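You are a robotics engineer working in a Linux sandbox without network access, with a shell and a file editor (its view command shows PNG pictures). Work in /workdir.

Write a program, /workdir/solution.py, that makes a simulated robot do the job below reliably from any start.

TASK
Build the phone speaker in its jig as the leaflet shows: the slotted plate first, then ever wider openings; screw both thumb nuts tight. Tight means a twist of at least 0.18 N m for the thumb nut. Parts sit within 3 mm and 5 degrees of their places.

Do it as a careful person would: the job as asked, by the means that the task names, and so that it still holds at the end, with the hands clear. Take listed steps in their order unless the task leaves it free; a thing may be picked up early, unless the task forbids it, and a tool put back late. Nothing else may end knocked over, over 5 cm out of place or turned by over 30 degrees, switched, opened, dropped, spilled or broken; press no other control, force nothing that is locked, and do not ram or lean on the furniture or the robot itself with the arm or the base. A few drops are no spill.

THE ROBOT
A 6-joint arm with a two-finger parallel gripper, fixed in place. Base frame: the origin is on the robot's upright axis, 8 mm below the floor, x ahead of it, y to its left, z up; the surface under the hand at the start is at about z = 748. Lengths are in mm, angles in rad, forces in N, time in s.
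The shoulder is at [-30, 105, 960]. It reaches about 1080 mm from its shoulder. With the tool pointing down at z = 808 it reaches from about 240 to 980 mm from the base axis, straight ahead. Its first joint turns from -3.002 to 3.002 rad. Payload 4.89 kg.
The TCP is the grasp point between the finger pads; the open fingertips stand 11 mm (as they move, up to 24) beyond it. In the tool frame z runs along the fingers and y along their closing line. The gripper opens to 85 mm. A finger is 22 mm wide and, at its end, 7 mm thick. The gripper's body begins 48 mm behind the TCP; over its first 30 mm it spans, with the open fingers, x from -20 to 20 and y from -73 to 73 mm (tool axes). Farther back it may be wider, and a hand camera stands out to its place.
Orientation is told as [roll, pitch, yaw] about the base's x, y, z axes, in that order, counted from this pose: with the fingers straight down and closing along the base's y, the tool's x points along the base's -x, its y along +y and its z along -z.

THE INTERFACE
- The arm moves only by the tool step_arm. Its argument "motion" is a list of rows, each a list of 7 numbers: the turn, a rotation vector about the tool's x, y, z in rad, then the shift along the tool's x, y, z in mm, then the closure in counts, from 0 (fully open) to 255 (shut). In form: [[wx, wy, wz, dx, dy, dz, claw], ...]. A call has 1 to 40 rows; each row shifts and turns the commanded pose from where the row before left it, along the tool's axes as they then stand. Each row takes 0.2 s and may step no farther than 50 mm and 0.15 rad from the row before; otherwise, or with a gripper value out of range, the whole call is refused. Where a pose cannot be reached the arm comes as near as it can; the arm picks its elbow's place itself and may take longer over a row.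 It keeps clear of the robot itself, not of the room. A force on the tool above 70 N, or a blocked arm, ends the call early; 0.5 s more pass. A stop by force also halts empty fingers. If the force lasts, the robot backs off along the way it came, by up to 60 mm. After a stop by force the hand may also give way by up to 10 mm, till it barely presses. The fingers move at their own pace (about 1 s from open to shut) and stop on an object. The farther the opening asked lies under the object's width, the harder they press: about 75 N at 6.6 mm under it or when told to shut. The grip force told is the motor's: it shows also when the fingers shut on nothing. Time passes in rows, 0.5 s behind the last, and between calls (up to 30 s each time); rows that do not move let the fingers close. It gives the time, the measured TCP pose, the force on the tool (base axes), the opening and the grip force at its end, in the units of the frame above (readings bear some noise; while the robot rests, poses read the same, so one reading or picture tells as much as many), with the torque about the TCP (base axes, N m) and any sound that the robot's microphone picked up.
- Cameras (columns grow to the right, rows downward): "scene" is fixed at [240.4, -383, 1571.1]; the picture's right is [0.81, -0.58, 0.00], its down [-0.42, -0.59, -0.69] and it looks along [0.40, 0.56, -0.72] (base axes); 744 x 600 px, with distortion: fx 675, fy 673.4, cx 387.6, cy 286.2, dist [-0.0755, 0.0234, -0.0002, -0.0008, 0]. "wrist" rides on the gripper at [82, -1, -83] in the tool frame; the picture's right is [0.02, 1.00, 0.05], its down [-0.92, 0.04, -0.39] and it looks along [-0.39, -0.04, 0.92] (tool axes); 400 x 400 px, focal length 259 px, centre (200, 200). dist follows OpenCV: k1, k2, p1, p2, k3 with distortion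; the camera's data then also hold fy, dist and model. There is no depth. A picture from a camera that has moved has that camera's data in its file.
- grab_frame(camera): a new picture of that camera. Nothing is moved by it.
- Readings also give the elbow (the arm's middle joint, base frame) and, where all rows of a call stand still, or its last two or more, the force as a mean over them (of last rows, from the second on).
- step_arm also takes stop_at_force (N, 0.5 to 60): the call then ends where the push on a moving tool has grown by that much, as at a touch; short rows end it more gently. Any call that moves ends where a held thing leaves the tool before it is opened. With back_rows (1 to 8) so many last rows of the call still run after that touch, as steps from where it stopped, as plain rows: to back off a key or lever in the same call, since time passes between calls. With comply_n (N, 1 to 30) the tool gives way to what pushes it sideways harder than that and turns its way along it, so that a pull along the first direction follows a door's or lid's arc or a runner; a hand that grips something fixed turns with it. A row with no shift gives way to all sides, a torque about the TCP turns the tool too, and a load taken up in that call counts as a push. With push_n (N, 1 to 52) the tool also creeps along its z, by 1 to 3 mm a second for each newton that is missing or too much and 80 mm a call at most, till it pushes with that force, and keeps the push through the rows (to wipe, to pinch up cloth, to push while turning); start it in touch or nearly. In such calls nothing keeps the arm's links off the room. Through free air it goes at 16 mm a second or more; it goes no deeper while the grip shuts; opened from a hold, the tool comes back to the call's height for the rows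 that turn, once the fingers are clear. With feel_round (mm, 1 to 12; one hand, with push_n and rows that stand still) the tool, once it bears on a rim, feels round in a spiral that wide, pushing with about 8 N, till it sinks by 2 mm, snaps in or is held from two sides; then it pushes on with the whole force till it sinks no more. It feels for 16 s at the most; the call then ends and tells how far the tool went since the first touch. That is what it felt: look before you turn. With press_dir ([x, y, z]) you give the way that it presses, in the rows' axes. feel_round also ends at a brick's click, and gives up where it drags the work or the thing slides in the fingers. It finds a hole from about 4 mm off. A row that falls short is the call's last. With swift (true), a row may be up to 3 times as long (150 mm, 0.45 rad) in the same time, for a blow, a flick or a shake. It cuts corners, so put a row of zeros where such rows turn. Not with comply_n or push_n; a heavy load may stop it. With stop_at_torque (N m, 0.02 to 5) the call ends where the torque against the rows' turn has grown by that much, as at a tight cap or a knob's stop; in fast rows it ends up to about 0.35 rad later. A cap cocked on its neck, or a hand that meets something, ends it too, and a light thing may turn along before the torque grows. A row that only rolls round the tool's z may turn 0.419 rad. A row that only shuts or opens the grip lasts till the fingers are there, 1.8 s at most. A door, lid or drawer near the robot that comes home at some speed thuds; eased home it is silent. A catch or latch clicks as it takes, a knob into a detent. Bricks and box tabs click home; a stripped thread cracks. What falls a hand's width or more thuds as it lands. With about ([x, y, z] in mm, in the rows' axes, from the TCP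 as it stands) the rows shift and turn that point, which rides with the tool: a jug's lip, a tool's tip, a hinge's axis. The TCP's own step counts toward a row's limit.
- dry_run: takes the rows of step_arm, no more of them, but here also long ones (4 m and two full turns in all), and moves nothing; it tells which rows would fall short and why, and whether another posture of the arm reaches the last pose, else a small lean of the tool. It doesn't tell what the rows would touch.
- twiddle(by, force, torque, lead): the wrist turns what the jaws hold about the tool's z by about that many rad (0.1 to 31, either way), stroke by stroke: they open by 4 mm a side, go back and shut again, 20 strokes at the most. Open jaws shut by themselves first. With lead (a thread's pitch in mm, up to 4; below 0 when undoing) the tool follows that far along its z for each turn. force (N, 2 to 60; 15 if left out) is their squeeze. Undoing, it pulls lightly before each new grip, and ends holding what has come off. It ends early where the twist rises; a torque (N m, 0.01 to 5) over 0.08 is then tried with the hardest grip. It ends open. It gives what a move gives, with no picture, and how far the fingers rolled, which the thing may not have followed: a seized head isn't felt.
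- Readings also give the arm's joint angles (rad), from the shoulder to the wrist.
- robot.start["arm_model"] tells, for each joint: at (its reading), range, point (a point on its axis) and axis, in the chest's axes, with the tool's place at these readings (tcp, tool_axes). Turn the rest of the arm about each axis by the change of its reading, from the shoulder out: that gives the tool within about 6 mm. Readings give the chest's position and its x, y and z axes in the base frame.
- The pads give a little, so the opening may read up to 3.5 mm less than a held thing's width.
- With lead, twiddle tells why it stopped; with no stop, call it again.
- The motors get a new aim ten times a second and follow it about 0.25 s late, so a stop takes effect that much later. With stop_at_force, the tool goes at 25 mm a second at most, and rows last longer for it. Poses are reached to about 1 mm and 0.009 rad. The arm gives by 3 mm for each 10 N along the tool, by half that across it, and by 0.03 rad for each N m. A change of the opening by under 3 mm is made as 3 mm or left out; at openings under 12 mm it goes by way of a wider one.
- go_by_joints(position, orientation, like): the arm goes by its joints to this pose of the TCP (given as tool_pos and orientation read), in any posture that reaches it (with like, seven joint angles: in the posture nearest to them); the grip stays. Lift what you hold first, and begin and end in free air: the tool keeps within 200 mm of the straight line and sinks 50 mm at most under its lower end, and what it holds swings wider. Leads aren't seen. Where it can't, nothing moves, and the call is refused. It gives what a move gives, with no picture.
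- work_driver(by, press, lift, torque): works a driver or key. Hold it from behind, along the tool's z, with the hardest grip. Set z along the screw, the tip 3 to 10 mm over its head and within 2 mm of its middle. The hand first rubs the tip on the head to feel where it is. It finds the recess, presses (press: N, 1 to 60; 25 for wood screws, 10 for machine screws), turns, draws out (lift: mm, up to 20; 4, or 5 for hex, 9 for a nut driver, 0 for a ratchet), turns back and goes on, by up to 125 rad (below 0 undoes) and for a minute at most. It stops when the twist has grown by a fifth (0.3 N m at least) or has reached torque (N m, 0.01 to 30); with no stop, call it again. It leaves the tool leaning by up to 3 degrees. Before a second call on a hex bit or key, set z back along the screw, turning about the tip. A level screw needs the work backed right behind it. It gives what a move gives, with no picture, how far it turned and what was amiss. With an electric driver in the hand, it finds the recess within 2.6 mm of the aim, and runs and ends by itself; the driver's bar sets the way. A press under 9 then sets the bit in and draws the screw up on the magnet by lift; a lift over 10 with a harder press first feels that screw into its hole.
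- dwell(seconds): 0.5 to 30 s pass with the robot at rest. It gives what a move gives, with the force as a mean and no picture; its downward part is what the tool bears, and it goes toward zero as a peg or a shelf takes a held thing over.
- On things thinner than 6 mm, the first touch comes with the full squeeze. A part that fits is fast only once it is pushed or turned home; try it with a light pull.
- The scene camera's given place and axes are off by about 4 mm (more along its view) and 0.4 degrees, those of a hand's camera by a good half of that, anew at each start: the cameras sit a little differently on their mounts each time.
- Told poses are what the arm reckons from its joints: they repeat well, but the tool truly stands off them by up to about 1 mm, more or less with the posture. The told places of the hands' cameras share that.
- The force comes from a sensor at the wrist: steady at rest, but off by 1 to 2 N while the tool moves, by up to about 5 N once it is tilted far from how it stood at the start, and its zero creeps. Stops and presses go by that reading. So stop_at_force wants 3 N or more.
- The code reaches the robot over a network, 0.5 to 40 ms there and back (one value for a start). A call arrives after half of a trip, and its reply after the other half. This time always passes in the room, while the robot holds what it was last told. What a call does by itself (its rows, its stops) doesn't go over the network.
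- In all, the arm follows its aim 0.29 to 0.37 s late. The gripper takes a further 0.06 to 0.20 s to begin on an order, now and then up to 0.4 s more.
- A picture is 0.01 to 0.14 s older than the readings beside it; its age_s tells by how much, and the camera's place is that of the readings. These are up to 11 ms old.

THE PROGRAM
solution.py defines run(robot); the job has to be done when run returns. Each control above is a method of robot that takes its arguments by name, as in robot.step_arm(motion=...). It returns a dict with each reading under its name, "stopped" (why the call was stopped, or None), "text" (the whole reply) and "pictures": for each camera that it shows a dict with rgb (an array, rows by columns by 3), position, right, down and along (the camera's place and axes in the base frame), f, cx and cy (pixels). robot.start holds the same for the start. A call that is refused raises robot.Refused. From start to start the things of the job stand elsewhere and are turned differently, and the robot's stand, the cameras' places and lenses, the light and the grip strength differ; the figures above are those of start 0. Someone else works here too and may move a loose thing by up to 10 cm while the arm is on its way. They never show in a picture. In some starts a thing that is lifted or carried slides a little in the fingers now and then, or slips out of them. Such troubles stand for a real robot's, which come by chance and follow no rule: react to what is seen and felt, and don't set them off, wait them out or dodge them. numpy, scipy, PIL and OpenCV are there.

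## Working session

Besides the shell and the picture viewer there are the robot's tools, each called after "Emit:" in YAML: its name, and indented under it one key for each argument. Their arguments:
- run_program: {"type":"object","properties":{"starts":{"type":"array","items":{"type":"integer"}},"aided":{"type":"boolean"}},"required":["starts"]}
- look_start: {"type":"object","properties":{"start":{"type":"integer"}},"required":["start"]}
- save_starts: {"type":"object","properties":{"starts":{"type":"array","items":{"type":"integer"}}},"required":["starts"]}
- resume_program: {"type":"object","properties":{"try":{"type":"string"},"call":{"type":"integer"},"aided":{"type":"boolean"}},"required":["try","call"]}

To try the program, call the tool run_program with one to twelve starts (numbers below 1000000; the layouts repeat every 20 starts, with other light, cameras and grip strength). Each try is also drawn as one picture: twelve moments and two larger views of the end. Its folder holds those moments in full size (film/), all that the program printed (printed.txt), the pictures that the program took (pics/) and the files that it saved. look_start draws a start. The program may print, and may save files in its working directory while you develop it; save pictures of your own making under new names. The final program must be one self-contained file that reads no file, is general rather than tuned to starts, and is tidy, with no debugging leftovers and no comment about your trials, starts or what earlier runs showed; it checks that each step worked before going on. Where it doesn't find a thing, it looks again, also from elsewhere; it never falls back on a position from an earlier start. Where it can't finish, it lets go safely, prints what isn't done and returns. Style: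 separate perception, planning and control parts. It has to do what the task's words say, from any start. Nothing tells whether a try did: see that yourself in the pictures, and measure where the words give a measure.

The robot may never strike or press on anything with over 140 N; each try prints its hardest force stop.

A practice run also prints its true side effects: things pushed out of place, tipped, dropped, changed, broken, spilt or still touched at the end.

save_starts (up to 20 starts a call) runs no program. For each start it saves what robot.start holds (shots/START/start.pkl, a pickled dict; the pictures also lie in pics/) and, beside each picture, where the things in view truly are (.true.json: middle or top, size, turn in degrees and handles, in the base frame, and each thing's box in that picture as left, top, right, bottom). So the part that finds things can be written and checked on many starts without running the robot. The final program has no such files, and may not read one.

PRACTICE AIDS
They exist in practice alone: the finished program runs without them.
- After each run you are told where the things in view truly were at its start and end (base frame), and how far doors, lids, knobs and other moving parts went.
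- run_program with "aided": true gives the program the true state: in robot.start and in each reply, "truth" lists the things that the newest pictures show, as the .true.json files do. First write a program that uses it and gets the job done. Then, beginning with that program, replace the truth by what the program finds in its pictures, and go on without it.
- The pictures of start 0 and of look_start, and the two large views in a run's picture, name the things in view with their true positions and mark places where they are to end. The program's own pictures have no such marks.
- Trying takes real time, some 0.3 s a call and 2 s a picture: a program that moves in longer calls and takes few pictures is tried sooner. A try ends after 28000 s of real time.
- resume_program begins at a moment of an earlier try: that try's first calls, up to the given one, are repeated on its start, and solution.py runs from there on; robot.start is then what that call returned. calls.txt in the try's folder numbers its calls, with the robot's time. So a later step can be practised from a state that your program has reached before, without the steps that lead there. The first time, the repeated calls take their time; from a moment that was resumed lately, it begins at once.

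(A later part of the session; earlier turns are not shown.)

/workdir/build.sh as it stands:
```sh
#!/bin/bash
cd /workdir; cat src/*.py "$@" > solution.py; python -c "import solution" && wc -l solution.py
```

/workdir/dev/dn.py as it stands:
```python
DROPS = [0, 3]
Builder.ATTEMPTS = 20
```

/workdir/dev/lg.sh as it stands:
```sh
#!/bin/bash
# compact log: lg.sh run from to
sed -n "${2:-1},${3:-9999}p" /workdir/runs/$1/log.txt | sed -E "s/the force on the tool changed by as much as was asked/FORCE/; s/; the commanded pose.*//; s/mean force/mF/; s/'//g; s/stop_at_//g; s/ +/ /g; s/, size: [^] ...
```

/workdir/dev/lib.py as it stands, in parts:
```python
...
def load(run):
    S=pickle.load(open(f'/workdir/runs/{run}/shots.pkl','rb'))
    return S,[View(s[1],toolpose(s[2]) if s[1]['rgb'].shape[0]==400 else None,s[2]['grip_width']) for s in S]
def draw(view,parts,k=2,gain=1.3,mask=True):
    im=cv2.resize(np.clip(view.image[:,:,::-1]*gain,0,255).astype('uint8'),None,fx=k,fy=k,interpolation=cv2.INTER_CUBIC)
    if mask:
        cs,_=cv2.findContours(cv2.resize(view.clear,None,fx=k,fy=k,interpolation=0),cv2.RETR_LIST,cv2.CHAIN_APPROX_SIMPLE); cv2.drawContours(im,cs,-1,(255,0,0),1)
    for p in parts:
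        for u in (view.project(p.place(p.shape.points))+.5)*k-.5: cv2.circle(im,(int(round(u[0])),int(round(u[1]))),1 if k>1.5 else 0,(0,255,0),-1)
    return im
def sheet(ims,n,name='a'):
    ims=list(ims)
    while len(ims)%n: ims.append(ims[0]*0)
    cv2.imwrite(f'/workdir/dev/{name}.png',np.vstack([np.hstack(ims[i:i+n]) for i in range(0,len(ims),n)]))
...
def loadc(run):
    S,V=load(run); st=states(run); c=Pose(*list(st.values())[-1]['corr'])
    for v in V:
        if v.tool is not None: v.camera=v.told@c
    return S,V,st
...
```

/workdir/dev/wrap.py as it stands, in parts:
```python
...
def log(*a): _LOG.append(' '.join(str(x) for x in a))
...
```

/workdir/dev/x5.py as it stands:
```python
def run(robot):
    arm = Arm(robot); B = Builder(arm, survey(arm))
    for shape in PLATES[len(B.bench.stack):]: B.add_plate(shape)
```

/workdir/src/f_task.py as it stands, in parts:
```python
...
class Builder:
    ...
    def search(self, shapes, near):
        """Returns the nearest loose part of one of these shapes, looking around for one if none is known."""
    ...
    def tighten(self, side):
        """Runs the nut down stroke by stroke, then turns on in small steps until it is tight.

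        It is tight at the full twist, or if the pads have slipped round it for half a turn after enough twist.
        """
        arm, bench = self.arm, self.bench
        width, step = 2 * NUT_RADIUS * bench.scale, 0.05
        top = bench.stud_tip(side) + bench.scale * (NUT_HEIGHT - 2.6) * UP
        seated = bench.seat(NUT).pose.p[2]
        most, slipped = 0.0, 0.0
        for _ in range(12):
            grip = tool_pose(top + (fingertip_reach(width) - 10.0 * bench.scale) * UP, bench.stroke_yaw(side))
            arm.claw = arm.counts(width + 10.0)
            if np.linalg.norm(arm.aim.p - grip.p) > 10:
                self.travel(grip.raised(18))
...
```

```bash
cd /workdir && cat dev/sub.py && sed -i 's/width, step = 2 \* NUT_RADIUS \* bench.scale, 0.05/width, step = 2 * NUT_RADIUS * bench.scale, 0.03/' src/f_task.py && ./build.sh dev/drop.py dev/x5.py dev/wrap.py
```

```text
def sub(f,a,b):
    f='/workdir/src/'+[x for x in __import__('os').listdir('/workdir/src') if x.startswith(f)][0]
    s=open(f).read(); assert s.count(a)==1,(f,a,s.count(a)); open(f,'w').write(s.replace(a,b))
1693 solution.py
```

Emit:
run_program:
  starts: [112,113,114,115,116,117]
  aided: true

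```text
start 112: the program ran to its end; ended at 553 s after 348 calls; force stops 0; side effects: none; picture: runs/024_start112/film.png
truly, at the start (base frame, mm): phone slot plate middle [771.0, 40.0, 778.0], turned -91.0 degrees; horn plate middle [696.0, -342.0, 776.0], turned 88.0 degrees; horn plate middle [599.0, 95.0, 776.0], turned 66.0 degrees; horn plate middle [746.0, -154.0, 776.0], turned 87.0 degrees; horn plate middle [530.0, -288.0, 776.0], turned -111.0 degrees; horn plate middle [670.0, 78.0, 776.0], turned -111.0 degrees; horn plate middle [613.0, -325.0, 776.0], turned -91.0 degrees; horn plate middle [640.0, -115.0, 776.0], turned -108.0 degrees; thumb nut middle [646.0, 215.0, 772.0], turned 81.0 degrees; thumb nut middle [525.0, -439.0, 772.0], turned -84.0 degrees; speaker back middle [554.0, -97.0, 811.0], turned -101.0 degrees; grey project board middle [641.0, -114.0, 759.0], turned -101.0 degrees; speaker leaflet middle [881.0, -159.0, 878.0], turned -101.0 degrees
truly, at the end (base frame, mm): phone slot plate middle [554.0, -97.0, 783.0], turned -100.0 degrees; horn plate middle [554.0, -97.0, 793.0], turned 80.0 degrees; horn plate middle [554.0, -97.0, 802.0], turned 80.0 degrees; horn plate middle [554.0, -96.0, 811.0], turned 80.0 degrees; horn plate middle [554.0, -97.0, 819.0], turned -100.0 degrees; horn plate middle [554.0, -96.0, 828.0], turned -100.0 degrees; horn plate middle [554.0, -97.0, 837.0], turned 80.0 degrees; horn plate middle [554.0, -97.0, 846.0], turned -100.0 degrees; thumb nut middle [646.0, 215.0, 772.0], turned 81.0 degrees; thumb nut middle [525.0, -439.0, 772.0], turned -84.0 degrees; speaker back middle [554.0, -97.0, 811.0], turned -100.0 degrees; grey project board middle [641.0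, -114.0, 759.0], turned -101.0 degrees; speaker leaflet middle [884.0, -160.0, 878.0], turned -101.0 degrees

start 113: the program ran to its end; ended at 521 s after 347 calls; force stops 0; side effects: speaker plate2 was dropped, not set down; speaker plate5 was dropped, not set down; speaker plate0 was dropped, not set down; picture: runs/024_start113/film.png
truly, at the start (base frame, mm): phone slot plate middle [855.0, 161.0, 764.0], turned -87.0 degrees; horn plate middle [800.0, -240.0, 762.0], turned 80.0 degrees; horn plate middle [644.0, 165.0, 762.0], turned 70.0 degrees; horn plate middle [827.0, -40.0, 762.0], turned 70.0 degrees; horn plate middle [734.0, -4.0, 762.0], turned 93.0 degrees; horn plate middle [756.0, 165.0, 762.0], turned 88.0 degrees; horn plate middle [689.0, -233.0, 762.0], turned 66.0 degrees; horn plate middle [592.0, -191.0, 761.0], turned 88.0 degrees; thumb nut middle [736.0, 271.0, 758.0], turned 72.0 degrees; thumb nut middle [607.0, -349.0, 758.0], turned -4.0 degrees
truly, at the end (base frame, mm): phone slot plate middle [634.0, -17.0, 768.0], turned -99.0 degrees; horn plate middle [634.0, -17.0, 779.0], turned 81.0 degrees; horn plate middle [634.0, -17.0, 787.0], turned 81.0 degrees; horn plate middle [634.0, -17.0, 796.0], turned 81.0 degrees; horn plate middle [635.0, -17.0, 805.0], turned 81.0 degrees; horn plate middle [634.0, -16.0, 813.0], turned 81.0 degrees; horn plate middle [634.0, -17.0, 822.0], turned 81.0 degrees; horn plate middle [634.0, -17.0, 831.0], turned 81.0 degrees; thumb nut middle [736.0, 271.0, 758.0], turned 72.0 degrees; thumb nut middle [607.0, -349.0, 758.0], turned -4.0 degrees; speaker back middle [635.0, -16.0, 797.0], turned -99.0 degrees; grey project board middle [720.0, -30.0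, 745.0], turned -99.0 degrees; speaker leaflet middle [988.0, -33.0, 865.0], turned -99.0 degrees

start 114: the program ran to its end; ended at 477 s after 303 calls; force stops 0; side effects: speaker plate1 was dropped, not set down; picture: runs/024_start114/film.png
truly, at the start (base frame, mm): phone slot plate middle [534.0, -289.0, 773.0], turned 77.0 degrees; horn plate middle [720.0, -312.0, 772.0], turned -97.0 degrees; horn plate middle [604.0, 95.0, 772.0], turned -100.0 degrees; horn plate middle [756.0, -112.0, 772.0], turned 81.0 degrees; horn plate middle [710.0, 83.0, 772.0], turned 106.0 degrees; horn plate middle [788.0, 63.0, 772.0], turned -79.0 degrees; horn plate middle [628.0, -312.0, 772.0], turned -100.0 degrees; horn plate middle [669.0, -118.0, 772.0], turned -100.0 degrees; thumb nut middle [694.0, 189.0, 767.0], turned -174.0 degrees; thumb nut middle [539.0, -417.0, 767.0], turned 35.0 degrees
truly, at the end (base frame, mm): phone slot plate middle [572.0, -101.0, 778.0], turned 81.0 degrees; horn plate middle [571.0, -100.0, 788.0], turned -99.0 degrees; horn plate middle [572.0, -101.0, 796.0], turned -99.0 degrees; horn plate middle [571.0, -100.0, 805.0], turned 81.0 degrees; horn plate middle [572.0, -102.0, 814.0], turned 80.0 degrees; horn plate middle [572.0, -102.0, 822.0], turned -100.0 degrees; horn plate middle [572.0, -101.0, 831.0], turned -100.0 degrees; horn plate middle [572.0, -101.0, 840.0], turned -100.0 degrees; thumb nut middle [694.0, 189.0, 767.0], turned -174.0 degrees; thumb nut middle [539.0, -417.0, 767.0], turned 35.0 degrees; speaker back middle [572.0, -101.0, 806.0], turned -100.0 degrees; grey project board middle [657.0, -116.0, 755.0], turned -100.0 degrees; speaker leaflet middle [925.0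, -44.0, 874.0], turned -102.0 degrees

start 115: the program ran to its end; ended at 486 s after 327 calls; force stops 0; side effects: none; picture: runs/024_start115/film.png
truly, at the start (base frame, mm): phone slot plate middle [740.0, -293.0, 769.0], turned -98.0 degrees; horn plate middle [755.0, 77.0, 768.0], turned 96.0 degrees; horn plate middle [667.0, 90.0, 768.0], turned 87.0 degrees; horn plate middle [861.0, -117.0, 768.0], turned -82.0 degrees; horn plate middle [623.0, -309.0, 768.0], turned 67.0 degrees; horn plate middle [880.0, 85.0, 768.0], turned 71.0 degrees; horn plate middle [832.0, -327.0, 768.0], turned -96.0 degrees; horn plate middle [758.0, -115.0, 768.0], turned -97.0 degrees; thumb nut middle [753.0, 232.0, 763.0], turned -161.0 degrees; thumb nut middle [645.0, -418.0, 763.0], turned 98.0 degrees; speaker back middle [658.0, -103.0, 803.0], turned -97.0 degrees
truly, at the end (base frame, mm): phone slot plate middle [658.0, -102.0, 774.0], turned -97.0 degrees; horn plate middle [657.0, -103.0, 784.0], turned 83.0 degrees; horn plate middle [657.0, -102.0, 793.0], turned 83.0 degrees; horn plate middle [657.0, -102.0, 802.0], turned -97.0 degrees; horn plate middle [657.0, -102.0, 811.0], turned 83.0 degrees; horn plate middle [657.0, -103.0, 820.0], turned 83.0 degrees; horn plate middle [657.0, -102.0, 828.0], turned -97.0 degrees; horn plate middle [658.0, -102.0, 837.0], turned -98.0 degrees; thumb nut middle [753.0, 232.0, 763.0], turned -161.0 degrees; thumb nut middle [645.0, -418.0, 763.0], turned 98.0 degrees; speaker back middle [658.0, -102.0, 803.0], turned -97.0 degrees; grey project board middle [746.0, -113.0, 751.0], turned -97.0 degrees; speaker leaflet middle [999.0, -134.0, 870.0], turned -99.0 degrees

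start 116: the program ran to its end; ended at 498 s after 313 calls; force stops 0; side effects: none; picture: runs/024_start116/film.png
truly, at the start (base frame, mm): phone slot plate middle [737.0, 176.0, 780.0], turned -89.0 degrees; horn plate middle [826.0, -207.0, 779.0], turned 87.0 degrees; horn plate middle [824.0, -7.0, 779.0], turned -83.0 degrees; horn plate middle [825.0, 164.0, 779.0], turned -94.0 degrees; horn plate middle [661.0, -216.0, 779.0], turned 76.0 degrees; horn plate middle [638.0, 197.0, 779.0], turned -99.0 degrees; horn plate middle [744.0, -208.0, 779.0], turned -89.0 degrees; horn plate middle [747.0, -16.0, 779.0], turned -89.0 degrees; thumb nut middle [690.0, 318.0, 774.0], turned -166.0 degrees; thumb nut middle [719.0, -318.0, 774.0], turned 10.0 degrees; speaker back middle [652.0, -17.0, 812.0], turned -89.0 degrees; grey project board middle [736.0, -16.0, 762.0], turned -89.0 degrees
truly, at the end (base frame, mm): phone slot plate middle [651.0, -17.0, 785.0], turned -89.0 degrees; horn plate middle [651.0, -18.0, 794.0], turned 91.0 degrees; horn plate middle [651.0, -18.0, 803.0], turned -89.0 degrees; horn plate middle [651.0, -17.0, 811.0], turned -89.0 degrees; horn plate middle [652.0, -18.0, 819.0], turned 91.0 degrees; horn plate middle [651.0, -18.0, 828.0], turned -89.0 degrees; horn plate middle [651.0, -18.0, 836.0], turned -89.0 degrees; horn plate middle [652.0, -17.0, 845.0], turned -89.0 degrees; thumb nut middle [690.0, 318.0, 774.0], turned -166.0 degrees; speaker back middle [651.0, -17.0, 812.0], turned -89.0 degrees; grey project board middle [736.0, -16.0, 762.0], turned -89.0 degrees; speaker leaflet middle [994.0, 6.0, 882.0], turned -90.0 degrees

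start 117: the program ran to its end; ended at 478 s after 312 calls; force stops 0; side effects: none; picture: runs/024_start117/film.png
truly, at the start (base frame, mm): phone slot plate middle [627.0, 249.0, 780.0], turned 80.0 degrees; horn plate middle [815.0, 7.0, 779.0], turned 82.0 degrees; horn plate middle [827.0, -169.0, 779.0], turned -90.0 degrees; horn plate middle [822.0, 229.0, 779.0], turned 78.0 degrees; horn plate middle [635.0, -170.0, 779.0], turned -90.0 degrees; horn plate middle [738.0, 222.0, 779.0], turned -89.0 degrees; horn plate middle [731.0, -170.0, 779.0], turned -90.0 degrees; horn plate middle [736.0, 33.0, 779.0], turned -90.0 degrees; thumb nut middle [672.0, 378.0, 774.0], turned 114.0 degrees; thumb nut middle [661.0, -301.0, 774.0], turned 125.0 degrees; speaker back middle [636.0, 33.0, 814.0], turned -90.0 degrees; grey project board middle [725.0, 33.0, 762.0], turned -90.0 degrees
truly, at the end (base frame, mm): phone slot plate middle [636.0, 32.0, 785.0], turned -90.0 degrees; horn plate middle [635.0, 33.0, 795.0], turned 90.0 degrees; horn plate middle [635.0, 32.0, 804.0], turned -90.0 degrees; horn plate middle [635.0, 32.0, 813.0], turned 90.0 degrees; horn plate middle [635.0, 32.0, 822.0], turned -89.0 degrees; horn plate middle [635.0, 32.0, 831.0], turned -90.0 degrees; horn plate middle [635.0, 32.0, 840.0], turned -90.0 degrees; horn plate middle [635.0, 32.0, 849.0], turned -90.0 degrees; thumb nut middle [672.0, 378.0, 774.0], turned 114.0 degrees; thumb nut middle [661.0, -301.0, 774.0], turned 125.0 degrees; speaker back middle [636.0, 32.0, 814.0], turned -90.0 degrees; grey project board middle [725.0, 33.0, 762.0], turned -90.0 degrees; speaker leaflet middle [982.0, 56.0, 881.0], turned -92.0 degrees
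```

```bash
cd /workdir && python dev/sum.py runs/024_* | sed 's/lower_onto_studs DROPPED/D/g; s/SOUND:[^ ]* [^ ]* [^ ]* heard: thud/thud/g' | cut -c1-1300; n=$(grep -n ">> add_plate \[horn plate 1" runs/024_start114/log.txt | cut -d: -f1); dev/lg.sh 024_start114 1 $n 200 | grep -v "#" | cut -c1-200 | tail -40
```

```text
== 024_start112 real 531. |0 [DROPPED row 9 s10 l53] NOT-SEATED |1 [DROPPED row 1 s22 l146] NOT-SEATED |2 [DROPPED row 1 s33 l232] stop#125 |3 [DROPPED row 4 s39 l279] NOT-SEATED PECK |4 [DROPPED row 9 s52 l378] NOT-SEATED |5 [DROPPED row 8 s63 l460] NOT-SEATED |6 [DROPPED row 2 s75 l546] NOT-SEATED |7 [DROPPED row 3 s87 l640] NOT-SEATED
== 024_start113 real 478. |0 [DROPPED row 1 s10 l51] NOT-SEATED |1 [DROPPED row 7 s23 l145] NOT-SEATED |2 [DROPPED row 4 s35 l237] NOT-SEATED |3 [DROPPED row 1 s46 l325] |4 [DROPPED row 1 s50 l362] NOT-SEATED stop#197 [pick something is in fingers'  s55 l394] NOT-SEATED |5 [DROPPED row 4 s66 l476] NOT-SEATED |6 [DROPPED row 3 s77 l559] NOT-SEATED |7 [DROPPED row 1 s89 l650] NOT-SEATED
== 024_start114 real 443. |0 [DROPPED row 2 s10 l51] NOT-SEATED h(-0.1 -0.1 -1.4 p-2.0 s0.83)#48 h(-0.1 0.0 2.2 p0.1 s0.84)#52 |1 SOUND: heard: thud [DROPPED row 1 s21 l135] |2 [DROPPED row 1 s25 l173] NOT-SEATED |3 SOUND: T[0.01,0.13,0.0] w68.3 g0.0 heard: thud [DROPPED row 7 s36 l258] NOT-SEATED |4 [DROPPED row 3 s47 l343] NOT-SEATED |5 [DROPPED row 1 s59 l433] NOT-SEATED |6 thud [DROPPED row 6 s71 l520] NOT-SEATED |7 [DROPPED row 1 s83 l610]
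== 024_start115 real 471. |0 [DROPPED row 1 s10 l50] NOT-SEATED h(0.1 0.0 7.5 p-0.3 s0.86)#49 |1 stop#70 LEFT [DROPPED row 1 s21 l134] NOT-SEATED |2 thud [DROPPED row 6 s32 l218] NOT-SEATED |3 [DROPPED row 5 s44 l310] NOT-SEATED |4 thud [DROPPED row 5 s55 l394] NOT-SEATED |5 [DROPPED row 1 s66 l479] NOT-SEATED h(-0.1 0.1 -4.5 p-0.9 s0.72)#256 h(0.1 0.1 3.2 p-1.1 s0.96)#260 |6 [DROPPED row 1 s77 l563] |7 [DROPPED row 6 s81 l600] NOT-SEATED
== 024_start116 real 458. |0 thud [DROPPED row 9 s10 l52] NOT-SEATED |1 stop#73 LEFT [DROPPED row 7 s22 l140] NOT-SEATED |2 thud [DROPPED row 8 s33 l225] NOT-SEATED |3 thud [DROPPED row 4 s45 l313] NOT-SEATED |4 [DROPPED row 8 s56 l395] NOT-SEATED stop#213 LEFT [look_at_held part left fingers s62 l438] NOT-SEATED |5 [DROPPED row 1 s74 l526] |6 [DROPPED row 5 s78 l565] NOT-SEATED |7 [DROPPED row 1 s89 l646]
== 024_start117 real 431. |0 thud [DROPPED row 2 s10 l51] NOT-SEATED |1 [DROPPED row 1 s21 l139] |2 [DROPPED row 9 s25 l176] NOT-SEATED |3 [DROPPED row 7 s36 l262] NOT-SEATED |4 thud [DROPPED row 3 s48 l352] NOT-SEATED |5 [DROPPED row 1 s59 l435] NOT-SEATED |6 [DROPPED row 6 s71 l529] NOT-SEATED |7 [DROPPED row 1 s83 l620]
<< search <slotted plate [ 534.23 -289.12 778.33] rv[-0.12 -0.07] yaw 76.57 s0.97> 
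>> pick [<slotted plate [ 534.23 -289.12 778.33] rv[-0.12 -0.07] yaw 76.57 s0.97>]
<< choose_grasp <grasp [ 552.99 -293.6 778.37] rv[0.12 0.07] yaw -103.43 w15.5 o27.5 d14.6> 
>> refit [[.] <slotted plate [ 534.23 -289.12 778.33] rv[-0.12 -0.07] yaw 76.57 s0.97>]
<< refit <slotted plate [ 534.2 -288.8 779.61] rv[-0.91 0.51] yaw 76.53 s0.89> 
<< choose_grasp <grasp [ 552.95 -293.29 779.92] rv[ 0.91 -0.51] yaw -103.47 w15.5 o27.5 d14.6> 
>> refit [[. .] <slotted plate [ 534.2 -288.8 779.61] rv[-0.91 0.51] yaw 76.53 s0.89>]
<< refit <slotted plate [ 534.28 -289.07 778.83] rv[-0.88 0.1 ] yaw 76.59 s0.91> 
<< choose_grasp <grasp [ 553.04 -293.54 779.13] rv[ 0.88 -0.1 ] yaw -103.41 w15.5 o27.5 d14.6> 
<< pick <slotted plate [ 0.13 19.28 10.66] rv[ 0.04 -0.09] yaw 179.78 s0.91> 
>> lower_onto_studs [<slotted plate [ 0.13 19.28 10.66] rv[ 0.04 -0.09] yaw 179.78 s0.91>]
!! lower_onto_studs FAILED DROPPED row 26 of 31
>> put_down [<slotted plate [ 0.13 19.28 10.66] rv[ 0.04 -0.09] yaw 179.78 s0.91>]
<< put_down None 
>> is_seated [slotted plate]
<< is_seated False 
>> measure_stud [1 1.40]
<< find_stud [ 559.93 -164.49 851.09] moved [-0.9 0.2 0. ]
<< measure_stud None 
>> search [[slotted plate] [553.3 -97.4 906.2]]
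<< search <slotted plate [ 590.15 -118.81 789.43] rv[-2.46 -0.45] yaw 122.85 s0.74> 
>> pick [<slotted plate [ 590.15 -118.81 789.43] rv[-2.46 -0.45] yaw 122.85 s0.74>]
<< choose_grasp <grasp [ 606.34 -108.37 790.26] rv[-2.46 -0.45] yaw 122.85 w15.5 o27.5 d14.6> 
>> refit [[.] <slotted plate [ 590.15 -118.81 789.43] rv[-2.46 -0.45] yaw 122.85 s0.74>]
<< refit <slotted plate [ 590.62 -119. 787.25] rv[-2.04 0.31] yaw 122.21 s0.89> 
<< choose_grasp <grasp [ 606.93 -108.72 787.94] rv[-2.04 0.31] yaw 122.21 w15.5 o27.5 d10.1> 
>> refit [[. .] <slotted plate [ 590.62 -119. 787.25] rv[-2.04 0.31] yaw 122.21 s0.89>]
<< refit <slotted plate [ 590.1 -118.83 786.1 ] rv[-2.46 1.49] yaw 122.43 s0.83> 
<< choose_grasp <grasp [ 606.34 -108.48 786.92] rv[-2.46 1.49] yaw 122.43 w15.5 o27.5 d10.1> 
<< pick <slotted plate [ -0.56 -19.28 14.89] rv[0.35 0.11] yaw 0.05 s0.83> 
>> lower_onto_studs [<slotted plate [ -0.56 -19.28 14.89] rv[0.35 0.11] yaw 0.05 s0.83>]
>> look_at_held [<slotted plate [ -0.56 -19.28 14.89] rv[0.35 0.11] yaw 0.05 s0.83>]
<< look_at_held <slotted plate [ -0.62 -19.37 13.45] rv[ 0.59 -2.05] yaw 0.29 s0.83> 
>> look_at_held [<slotted plate [ -0.62 -19.37 13.45] rv[ 0.59 -2.05] yaw 0.29 s0.83>]
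<< look_at_held <slotted plate [ -0.67 -19.33 15.61] rv[1.45 0.06] yaw 0.10 s0.84> 
<< lower_onto_studs None 
>> is_seated [slotted plate]
<< is_seated True 
<< add_plate None 
>> add_plate [horn plate 1]
```

View /workdir/runs/024_start114/film.png

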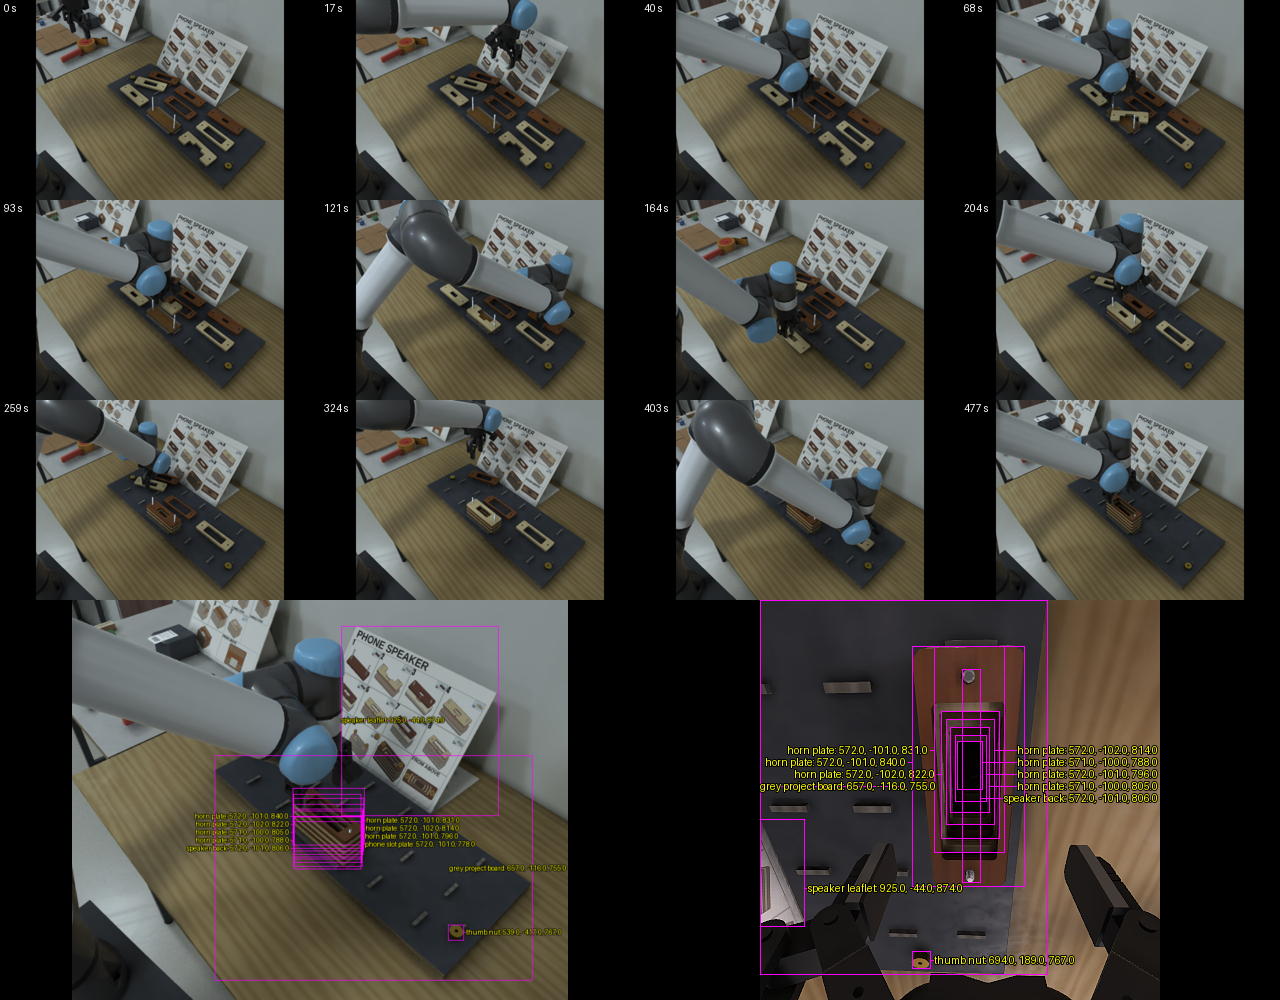

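```bash
cd /workdir && python - <<'E'
import pickle,glob
for d in sorted(glob.glob('runs/024_*')):
    S=pickle.load(open(d+'/shots.pkl','rb'))
    print(d,[ (t['name'][:5],t['yaw'],t['tilt']) for t in S[-1][3] if 'plate' in t['name']])
S=pickle.load(open('runs/024_start114/shots.pkl','rb'))
for k in (9,13,15,18,19): print(k,[t for t in S[k][3] if 'slot' in t['name']])
E
python - <<'E'
exec(open('/workdir/dev/lib.py').read())
S,V,st=loadc('024_start114')
sheet([draw(V[k],[],1.3,mask=False) for k in (9,10,14,15,17,18)],3)
E
```

```text
runs/024_start112 [('phone', -100.0, 0), ('horn ', 80.0, 0), ('horn ', 80.0, 0), ('horn ', 80.0, 0), ('horn ', -100.0, 0), ('horn ', -100.0, 180), ('horn ', 80.0, 0), ('horn ', -100.0, 0)]
runs/024_start113 [('phone', -99.0, 0), ('horn ', 81.0, 0), ('horn ', 81.0, 0), ('horn ', 81.0, 0), ('horn ', 81.0, 0), ('horn ', 81.0, 0), ('horn ', 81.0, 0), ('horn ', 81.0, 0)]
runs/024_start114 [('phone', 81.0, 180), ('horn ', -99.0, 0), ('horn ', -99.0, 180), ('horn ', 81.0, 0), ('horn ', 80.0, 0), ('horn ', -100.0, 180), ('horn ', -100.0, 0), ('horn ', -100.0, 0)]
runs/024_start115 [('phone', -97.0, 0), ('horn ', 83.0, 0), ('horn ', 83.0, 0), ('horn ', -97.0, 0), ('horn ', 83.0, 0), ('horn ', 83.0, 0), ('horn ', -97.0, 0), ('horn ', -98.0, 0)]
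runs/024_start116 [('phone', -89.0, 0), ('horn ', 91.0, 0), ('horn ', -89.0, 0), ('horn ', -89.0, 0), ('horn ', 91.0, 0), ('horn ', -89.0, 0), ('horn ', -89.0, 0), ('horn ', -89.0, 0)]
runs/024_start117 [('phone', -90.0, 0), ('horn ', 90.0, 0), ('horn ', -90.0, 0), ('horn ', 90.0, 0), ('horn ', -89.0, 0), ('horn ', -90.0, 180), ('horn ', -90.0, 0), ('horn ', -90.0, 0)]
9 [{'name': 'phone slot plate', 'centre': [534.0, -289.0, 773.0], 'size': [155.0, 54.0, 12.0], 'yaw': 77.0, 'tilt': 0, 'foot_top_z': [767.0, 779.0]}]
13 [{'name': 'phone slot plate', 'centre': [590.0, -119.0, 780.0], 'size': [155.0, 54.0, 12.0], 'yaw': -58.0, 'tilt': 178, 'foot_top_z': [771.0, 788.0]}]
15 [{'name': 'phone slot plate', 'centre': [590.0, -119.0, 780.0], 'size': [155.0, 54.0, 12.0], 'yaw': -58.0, 'tilt': 178, 'foot_top_z': [771.0, 788.0]}]
18 [{'name': 'phone slot plate', 'centre': [572.0, -101.0, 778.0], 'size': [155.0, 54.0, 12.0], 'yaw': 80.0, 'tilt': 180, 'foot_top_z': [772.0, 784.0]}]
19 [{'name': 'phone slot plate', 'centre': [572.0, -101.0, 778.0], 'size': [155.0, 54.0, 12.0], 'yaw': 80.0, 'tilt': 180, 'foot_top_z': [772.0, 784.0]}]
```

View /workdir/dev/a.png

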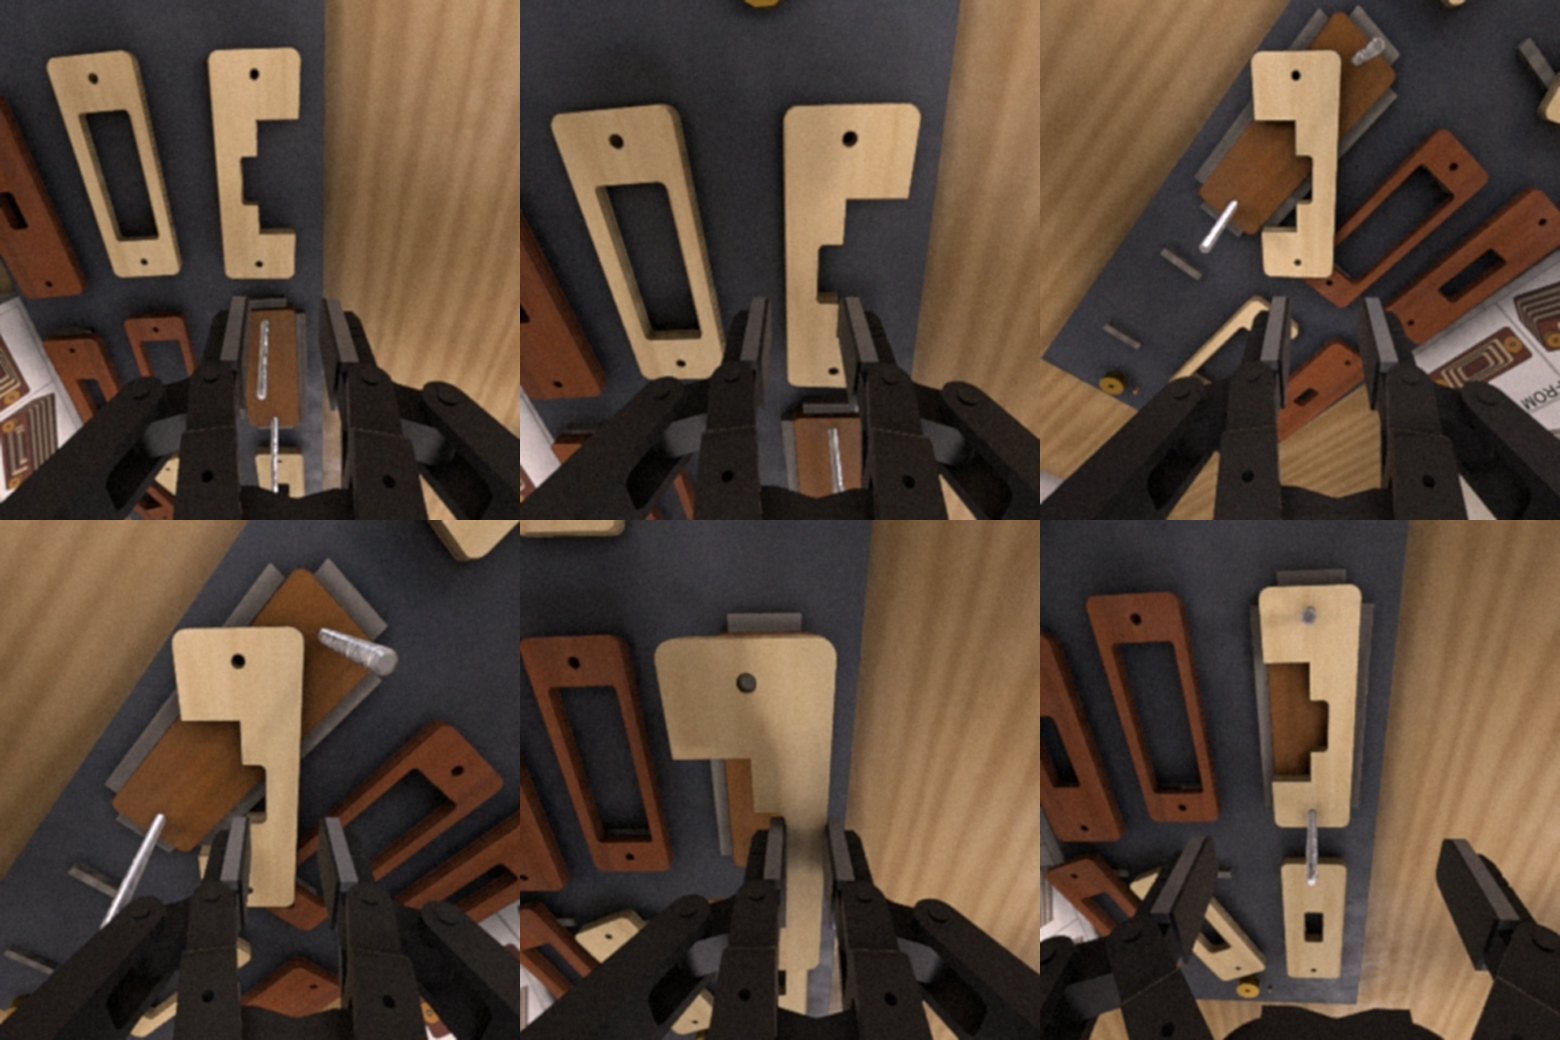

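```bash
cd /workdir && dev/lg.sh 024_start113 40 122 190 | grep -E "#|pick|held|seated|FAILED" | grep -v shot | cut -c1-190
```

```text
 #24 t46.8 step7 p[836.2,161.0,824.5] o[0.014,0.0,1.63] F[0.5,0.4,0.0] T[-0.08,0.05,0.0] w28.5 g0.0 
 #26 t47.7 step1 p[837.1,160.4,823.8] o[0.012,0.0,1.63] F[0.3,0.6,-0.4] T[-0.12,0.04,0.01] w28.5 g0.0 
 #27 t50.1 step9 {force: 5} p[836.3,160.1,778.8] o[0.014,0.0,1.63] F[0.1,-0.1,0.1] T[-0.01,0.01,0.0] w28.5 g0.0 
 #28 t51.0 step1 p[836.3,160.1,779.0] o[0.012,0.0,1.63] F[-0.1,-0.4,0.2] T[0.03,-0.01,0.0] w28.5 g0.1 
 #29 t52.8 step1 p[835.8,160.2,779.2] o[0.007,-0.007,1.63] F[0.0,-0.3,0.2] T[0.02,0.0,0.01] w15.2 g28.9 mF: [0.05,-0.12,0.17]
<< pick <slotted plate [ 0.04 -19.31 9.52] rv[0.03 0.33] yaw 0.09 s0.99> 
 #30 t56.4 step15 p[614.5,-13.6,896.1] o[-0.002,-0.009,1.421] F[-0.2,0.1,0.4] T[-0.06,0.0,0.0] w29.2 g0.0 
!! lower_onto_studs FAILED DROPPED row 12 of 16
 #31 t57.4 step1 p[614.5,-13.6,896.1] o[-0.002,-0.009,1.421] F[0.1,0.3,0.2] T[-0.07,0.03,0.0] w38.2 g0.1 mF: [0.24,0.27,0.03]
>> is_seated [slotted plate]
 #32 t58.2 step1 p[614.6,-13.6,896.1] o[-0.002,-0.009,1.421] F[0.1,0.0,0.2] T[-0.03,0.04,0.0] w38.2 g0.1 mF: [0.23,0.26,-0.03]
 #33 t60.6 step5 p[630.7,-0.2,891.5] o[0.004,-0.002,1.412] F[0.1,0.1,0.2] T[-0.04,0.03,-0.01] w85.0 g0.1 
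<< is_seated False 
 #35 t61.6 step1 p[630.6,-0.3,891.7] o[0.004,-0.002,1.412] F[0.0,0.1,0.5] T[-0.05,0.0,-0.01] w85.0 g0.0 mF: [-0.06,0.09,0.24]
 #37 t66.0 step18 p[647.7,-8.3,997.4] o[0.002,0.154,-0.157] F[0.0,0.6,-0.4] T[-0.12,0.02,-0.01] w85.0 g0.1 mF: [-0.17,0.38,-0.36]
 #39 t78.5 step7 p[724.5,-20.4,997.0] o[0.002,0.154,-0.157] F[0.1,0.3,-0.2] T[-0.09,0.02,0.0] w85.0 g0.0 mF: [0.39,0.54,0.32]
>> pick [<slotted plate [678.1 10.88 770.3 ] rv[-19.4 0.17] yaw -99.02 s0.99>]
 #41 t85.4 step18 p[673.6,34.7,912.8] o[0.002,0.003,1.412] F[-0.2,0.1,0.0] T[-0.02,-0.04,0.0] w27.3 g0.0 mF: [-0.05,0.15,-0.21]
 #43 t87.5 step7 p[763.1,20.3,912.5] o[0.002,0.003,1.412] F[-0.2,0.3,-0.2] T[-0.06,-0.02,0.01] w27.3 g0.0 mF: [0.17,0.2,0.05]
 #45 t89.9 step8 p[678.1,10.6,828.4] o[0.346,0.005,1.412] F[0.0,0.1,0.1] T[-0.05,-0.01,0.03] w27.3 g0.1 
 #47 t90.9 step1 p[678.1,10.8,829.1] o[0.342,0.005,1.412] F[0.2,0.6,0.4] T[-0.11,0.01,0.04] w27.3 g0.1 
 #48 t93.3 step9 {force: 5} p[664.2,13.1,790.1] o[0.342,0.005,1.412] F[0.1,0.0,0.1] T[-0.01,0.0,0.0] w27.3 g0.0 
 #49 t94.1 step1 p[664.3,12.8,791.4] o[0.342,0.005,1.412] F[0.3,0.1,0.0] T[-0.02,0.04,0.01] w27.3 g0.1 
 #50 t95.9 step1 p[664.3,12.8,791.4] o[0.342,0.005,1.412] F[0.4,-0.1,-0.1] T[-0.04,0.05,0.0] w15.2 g32.1 mF: [0.41,0.03,0.11]
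 #51 t97.3 step4 p[664.3,13.1,911.9] o[0.338,0.005,1.412] F[0.3,0.2,-1.1] T[-0.04,0.06,0.0] w15.2 g32.0 
<< pick <slotted plate [ 0.16 -19.3 14.86] rv[ 0.38 -0.22] yaw -0.25 s0.97> 
 #52 t99.4 step7 p[614.9,-12.8,893.7] o[0.014,0.005,1.41] F[0.2,-0.1,-0.1] T[-0.02,0.06,0.0] w15.2 g32.1 
>> look_at_held [<slotted plate [ 0.16 -19.3 14.86] rv[ 0.38 -0.22] yaw -0.25 s0.97>]
<< look_at_held <slotted plate [ 0.59 -19.27 15.15] rv[ 1.53 -0.67] yaw 0.01 s0.80> 
 #54 t100.2 step1 p[615.7,-11.7,871.7] o[0.031,0.014,1.412] F[-0.2,0.1,0.0] T[-0.06,0.0,0.01] w15.2 g32.3 
 #55 t101.0 step1 p[614.8,-12.8,872.0] o[0.032,0.014,1.41] F[-0.4,-0.2,0.0] T[-0.01,-0.03,0.01] w15.2 g32.0 
 #56 t101.8 step1 p[615.0,-12.0,871.7] o[0.021,0.012,1.422] F[0.0,0.3,0.0] T[-0.06,0.0,0.02] w15.2 g32.2 
 #57 t102.7 step1 p[615.8,-13.2,872.2] o[0.021,0.012,1.422] F[-0.4,0.7,0.1] T[-0.13,-0.03,0.02] w15.2 g32.2 
 #58 t103.5 step1 p[615.1,-12.0,871.4] o[0.035,0.014,1.413] F[0.5,0.9,-0.5] T[-0.16,0.08,0.03] w15.2 g31.9 
 #59 t104.3 step1 p[615.8,-12.9,871.7] o[0.023,0.012,1.414] F[-0.2,0.7,-0.3] T[-0.13,-0.01,0.01] w15.2 g31.5 
 #60 t107.1 step11 {force: 6} p[614.6,-13.1,860.7] o[0.023,0.012,1.414] F[-0.1,-0.1,0.0] T[-0.01,-0.01,0.02] w15.2 g32.2 
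>> look_at_held [<slotted plate [ 0.59 -19.27 15.15] rv[ 1.53 -0.67] yaw 0.01 s0.80>]
<< look_at_held <slotted plate [ 0.54 -19.31 15.16] rv[ 1.15 -0.69] yaw -0.09 s0.81> 
 #62 t110.8 step15 {force: 12} p[614.7,-13.2,790.7] o[0.021,0.012,1.414] F[-0.1,0.4,0.0] T[-0.05,-0.02,0.01] w15.2 g32.6 
 #63 t112.4 step1 p[614.7,-13.2,790.7] o[0.021,0.012,1.414] F[0.0,0.2,0.3] T[-0.06,0.02,0.02] w22.2 g0.1 mF: [0.03,0.32,0.22]
>> is_seated [slotted plate]
 #64 t113.6 step3 p[614.5,-13.3,887.3] o[0.021,0.012,1.414] F[-0.1,0.3,0.5] T[-0.09,-0.02,0.01] w22.2 g0.1 
 #65 t115.2 step5 p[630.0,-0.5,891.1] o[0.001,0.003,1.412] F[-0.6,0.6,0.3] T[-0.12,-0.08,0.0] w84.6 g0.1 
<< is_seated True 
 #67 t116.1 step1 p[630.1,-0.6,891.2] o[0.001,0.003,1.412] F[-0.3,0.2,0.3] T[-0.06,-0.03,0.0] w84.6 g0.0 
```

```bash
cd /workdir && cat > dev/fall.py <<'E'
import sys,re,pickle,numpy as np
for d in sys.argv[1:]:
    L=open(d+'/log.txt').read().splitlines(); S=pickle.load(open(d+'/shots.pkl','rb')); o=[]
    for i,l in enumerate(L):
        if ' shot ' in l: shot=int(l.split()[2])
        z=re.search(r' p\[([^]]*)\]',l)
        if z: p=np.array(z.group(1).split(','),float)
        if l.startswith('>> add_plate'): o.append('|')
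        if 'DROPPED' in l and l.startswith('!! lower'): o.append('D%.0f'%(p[2]))
        if l.startswith('<< lower_onto'):
            tp=S[shot][2]['tool_pos']
            f=lambda k: max([t['centre'][2] for t in S[k][3] if 'plate' in t['name'] and np.hypot(t['centre'][0]-tp[0],t['centre'][1]-tp[1])<60] or [np.nan])
            o.append('%.1f'%(f(shot)-(tp[2]-p[2])-f(shot+1)))
    print(d[5:],*o)
E
python dev/fall.py runs/024_*; ls runs/024_start113; tail -3 runs/024_start113/printed.txt; grep -c heard runs/024_*/log.txt
```

```text
024_start112 | D912 0.6 | D898 0.4 | D900 | D911 4.0 | D911 0.7 | D911 1.4 | D912 0.8 | D912 3.8
024_start113 | D896 1.0 | D897 4.5 | D896 3.5 | D885 | D885 -1.8 | D897 5.1 | D899 0.2 | D889 0.7
024_start114 | D906 1.0 | D894 | D894 0.7 | D907 0.2 | D907 3.4 | D906 1.9 | D907 1.5 | D894
024_start115 | D896 -0.3 | D899 2.6 | D902 3.3 | D903 2.6 | D902 3.4 | D888 2.0 | D904 | D902 0.8
024_start116 | D911 0.6 | D911 3.6 | D911 1.0 | D912 5.2 | D910 3.5 | D899 | D910 4.4 | D899
024_start117 | D915 1.7 | D902 | D916 5.1 | D916 2.4 | D915 4.6 | D914 0.9 | D915 2.9 | D902
calls.txt
film
film.png
log.txt
pics
printed.txt
shots.pkl
solution.py
state.pkl
runs/024_start112/log.txt:0
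runs/024_start113/log.txt:0
runs/024_start114/log.txt:3
runs/024_start115/log.txt:2
runs/024_start116/log.txt:3
runs/024_start117/log.txt:2
```

```bash
cd /workdir && ./build.sh dev/drop.py dev/dn.py dev/wrap.py
```

```text
1692 solution.py
```

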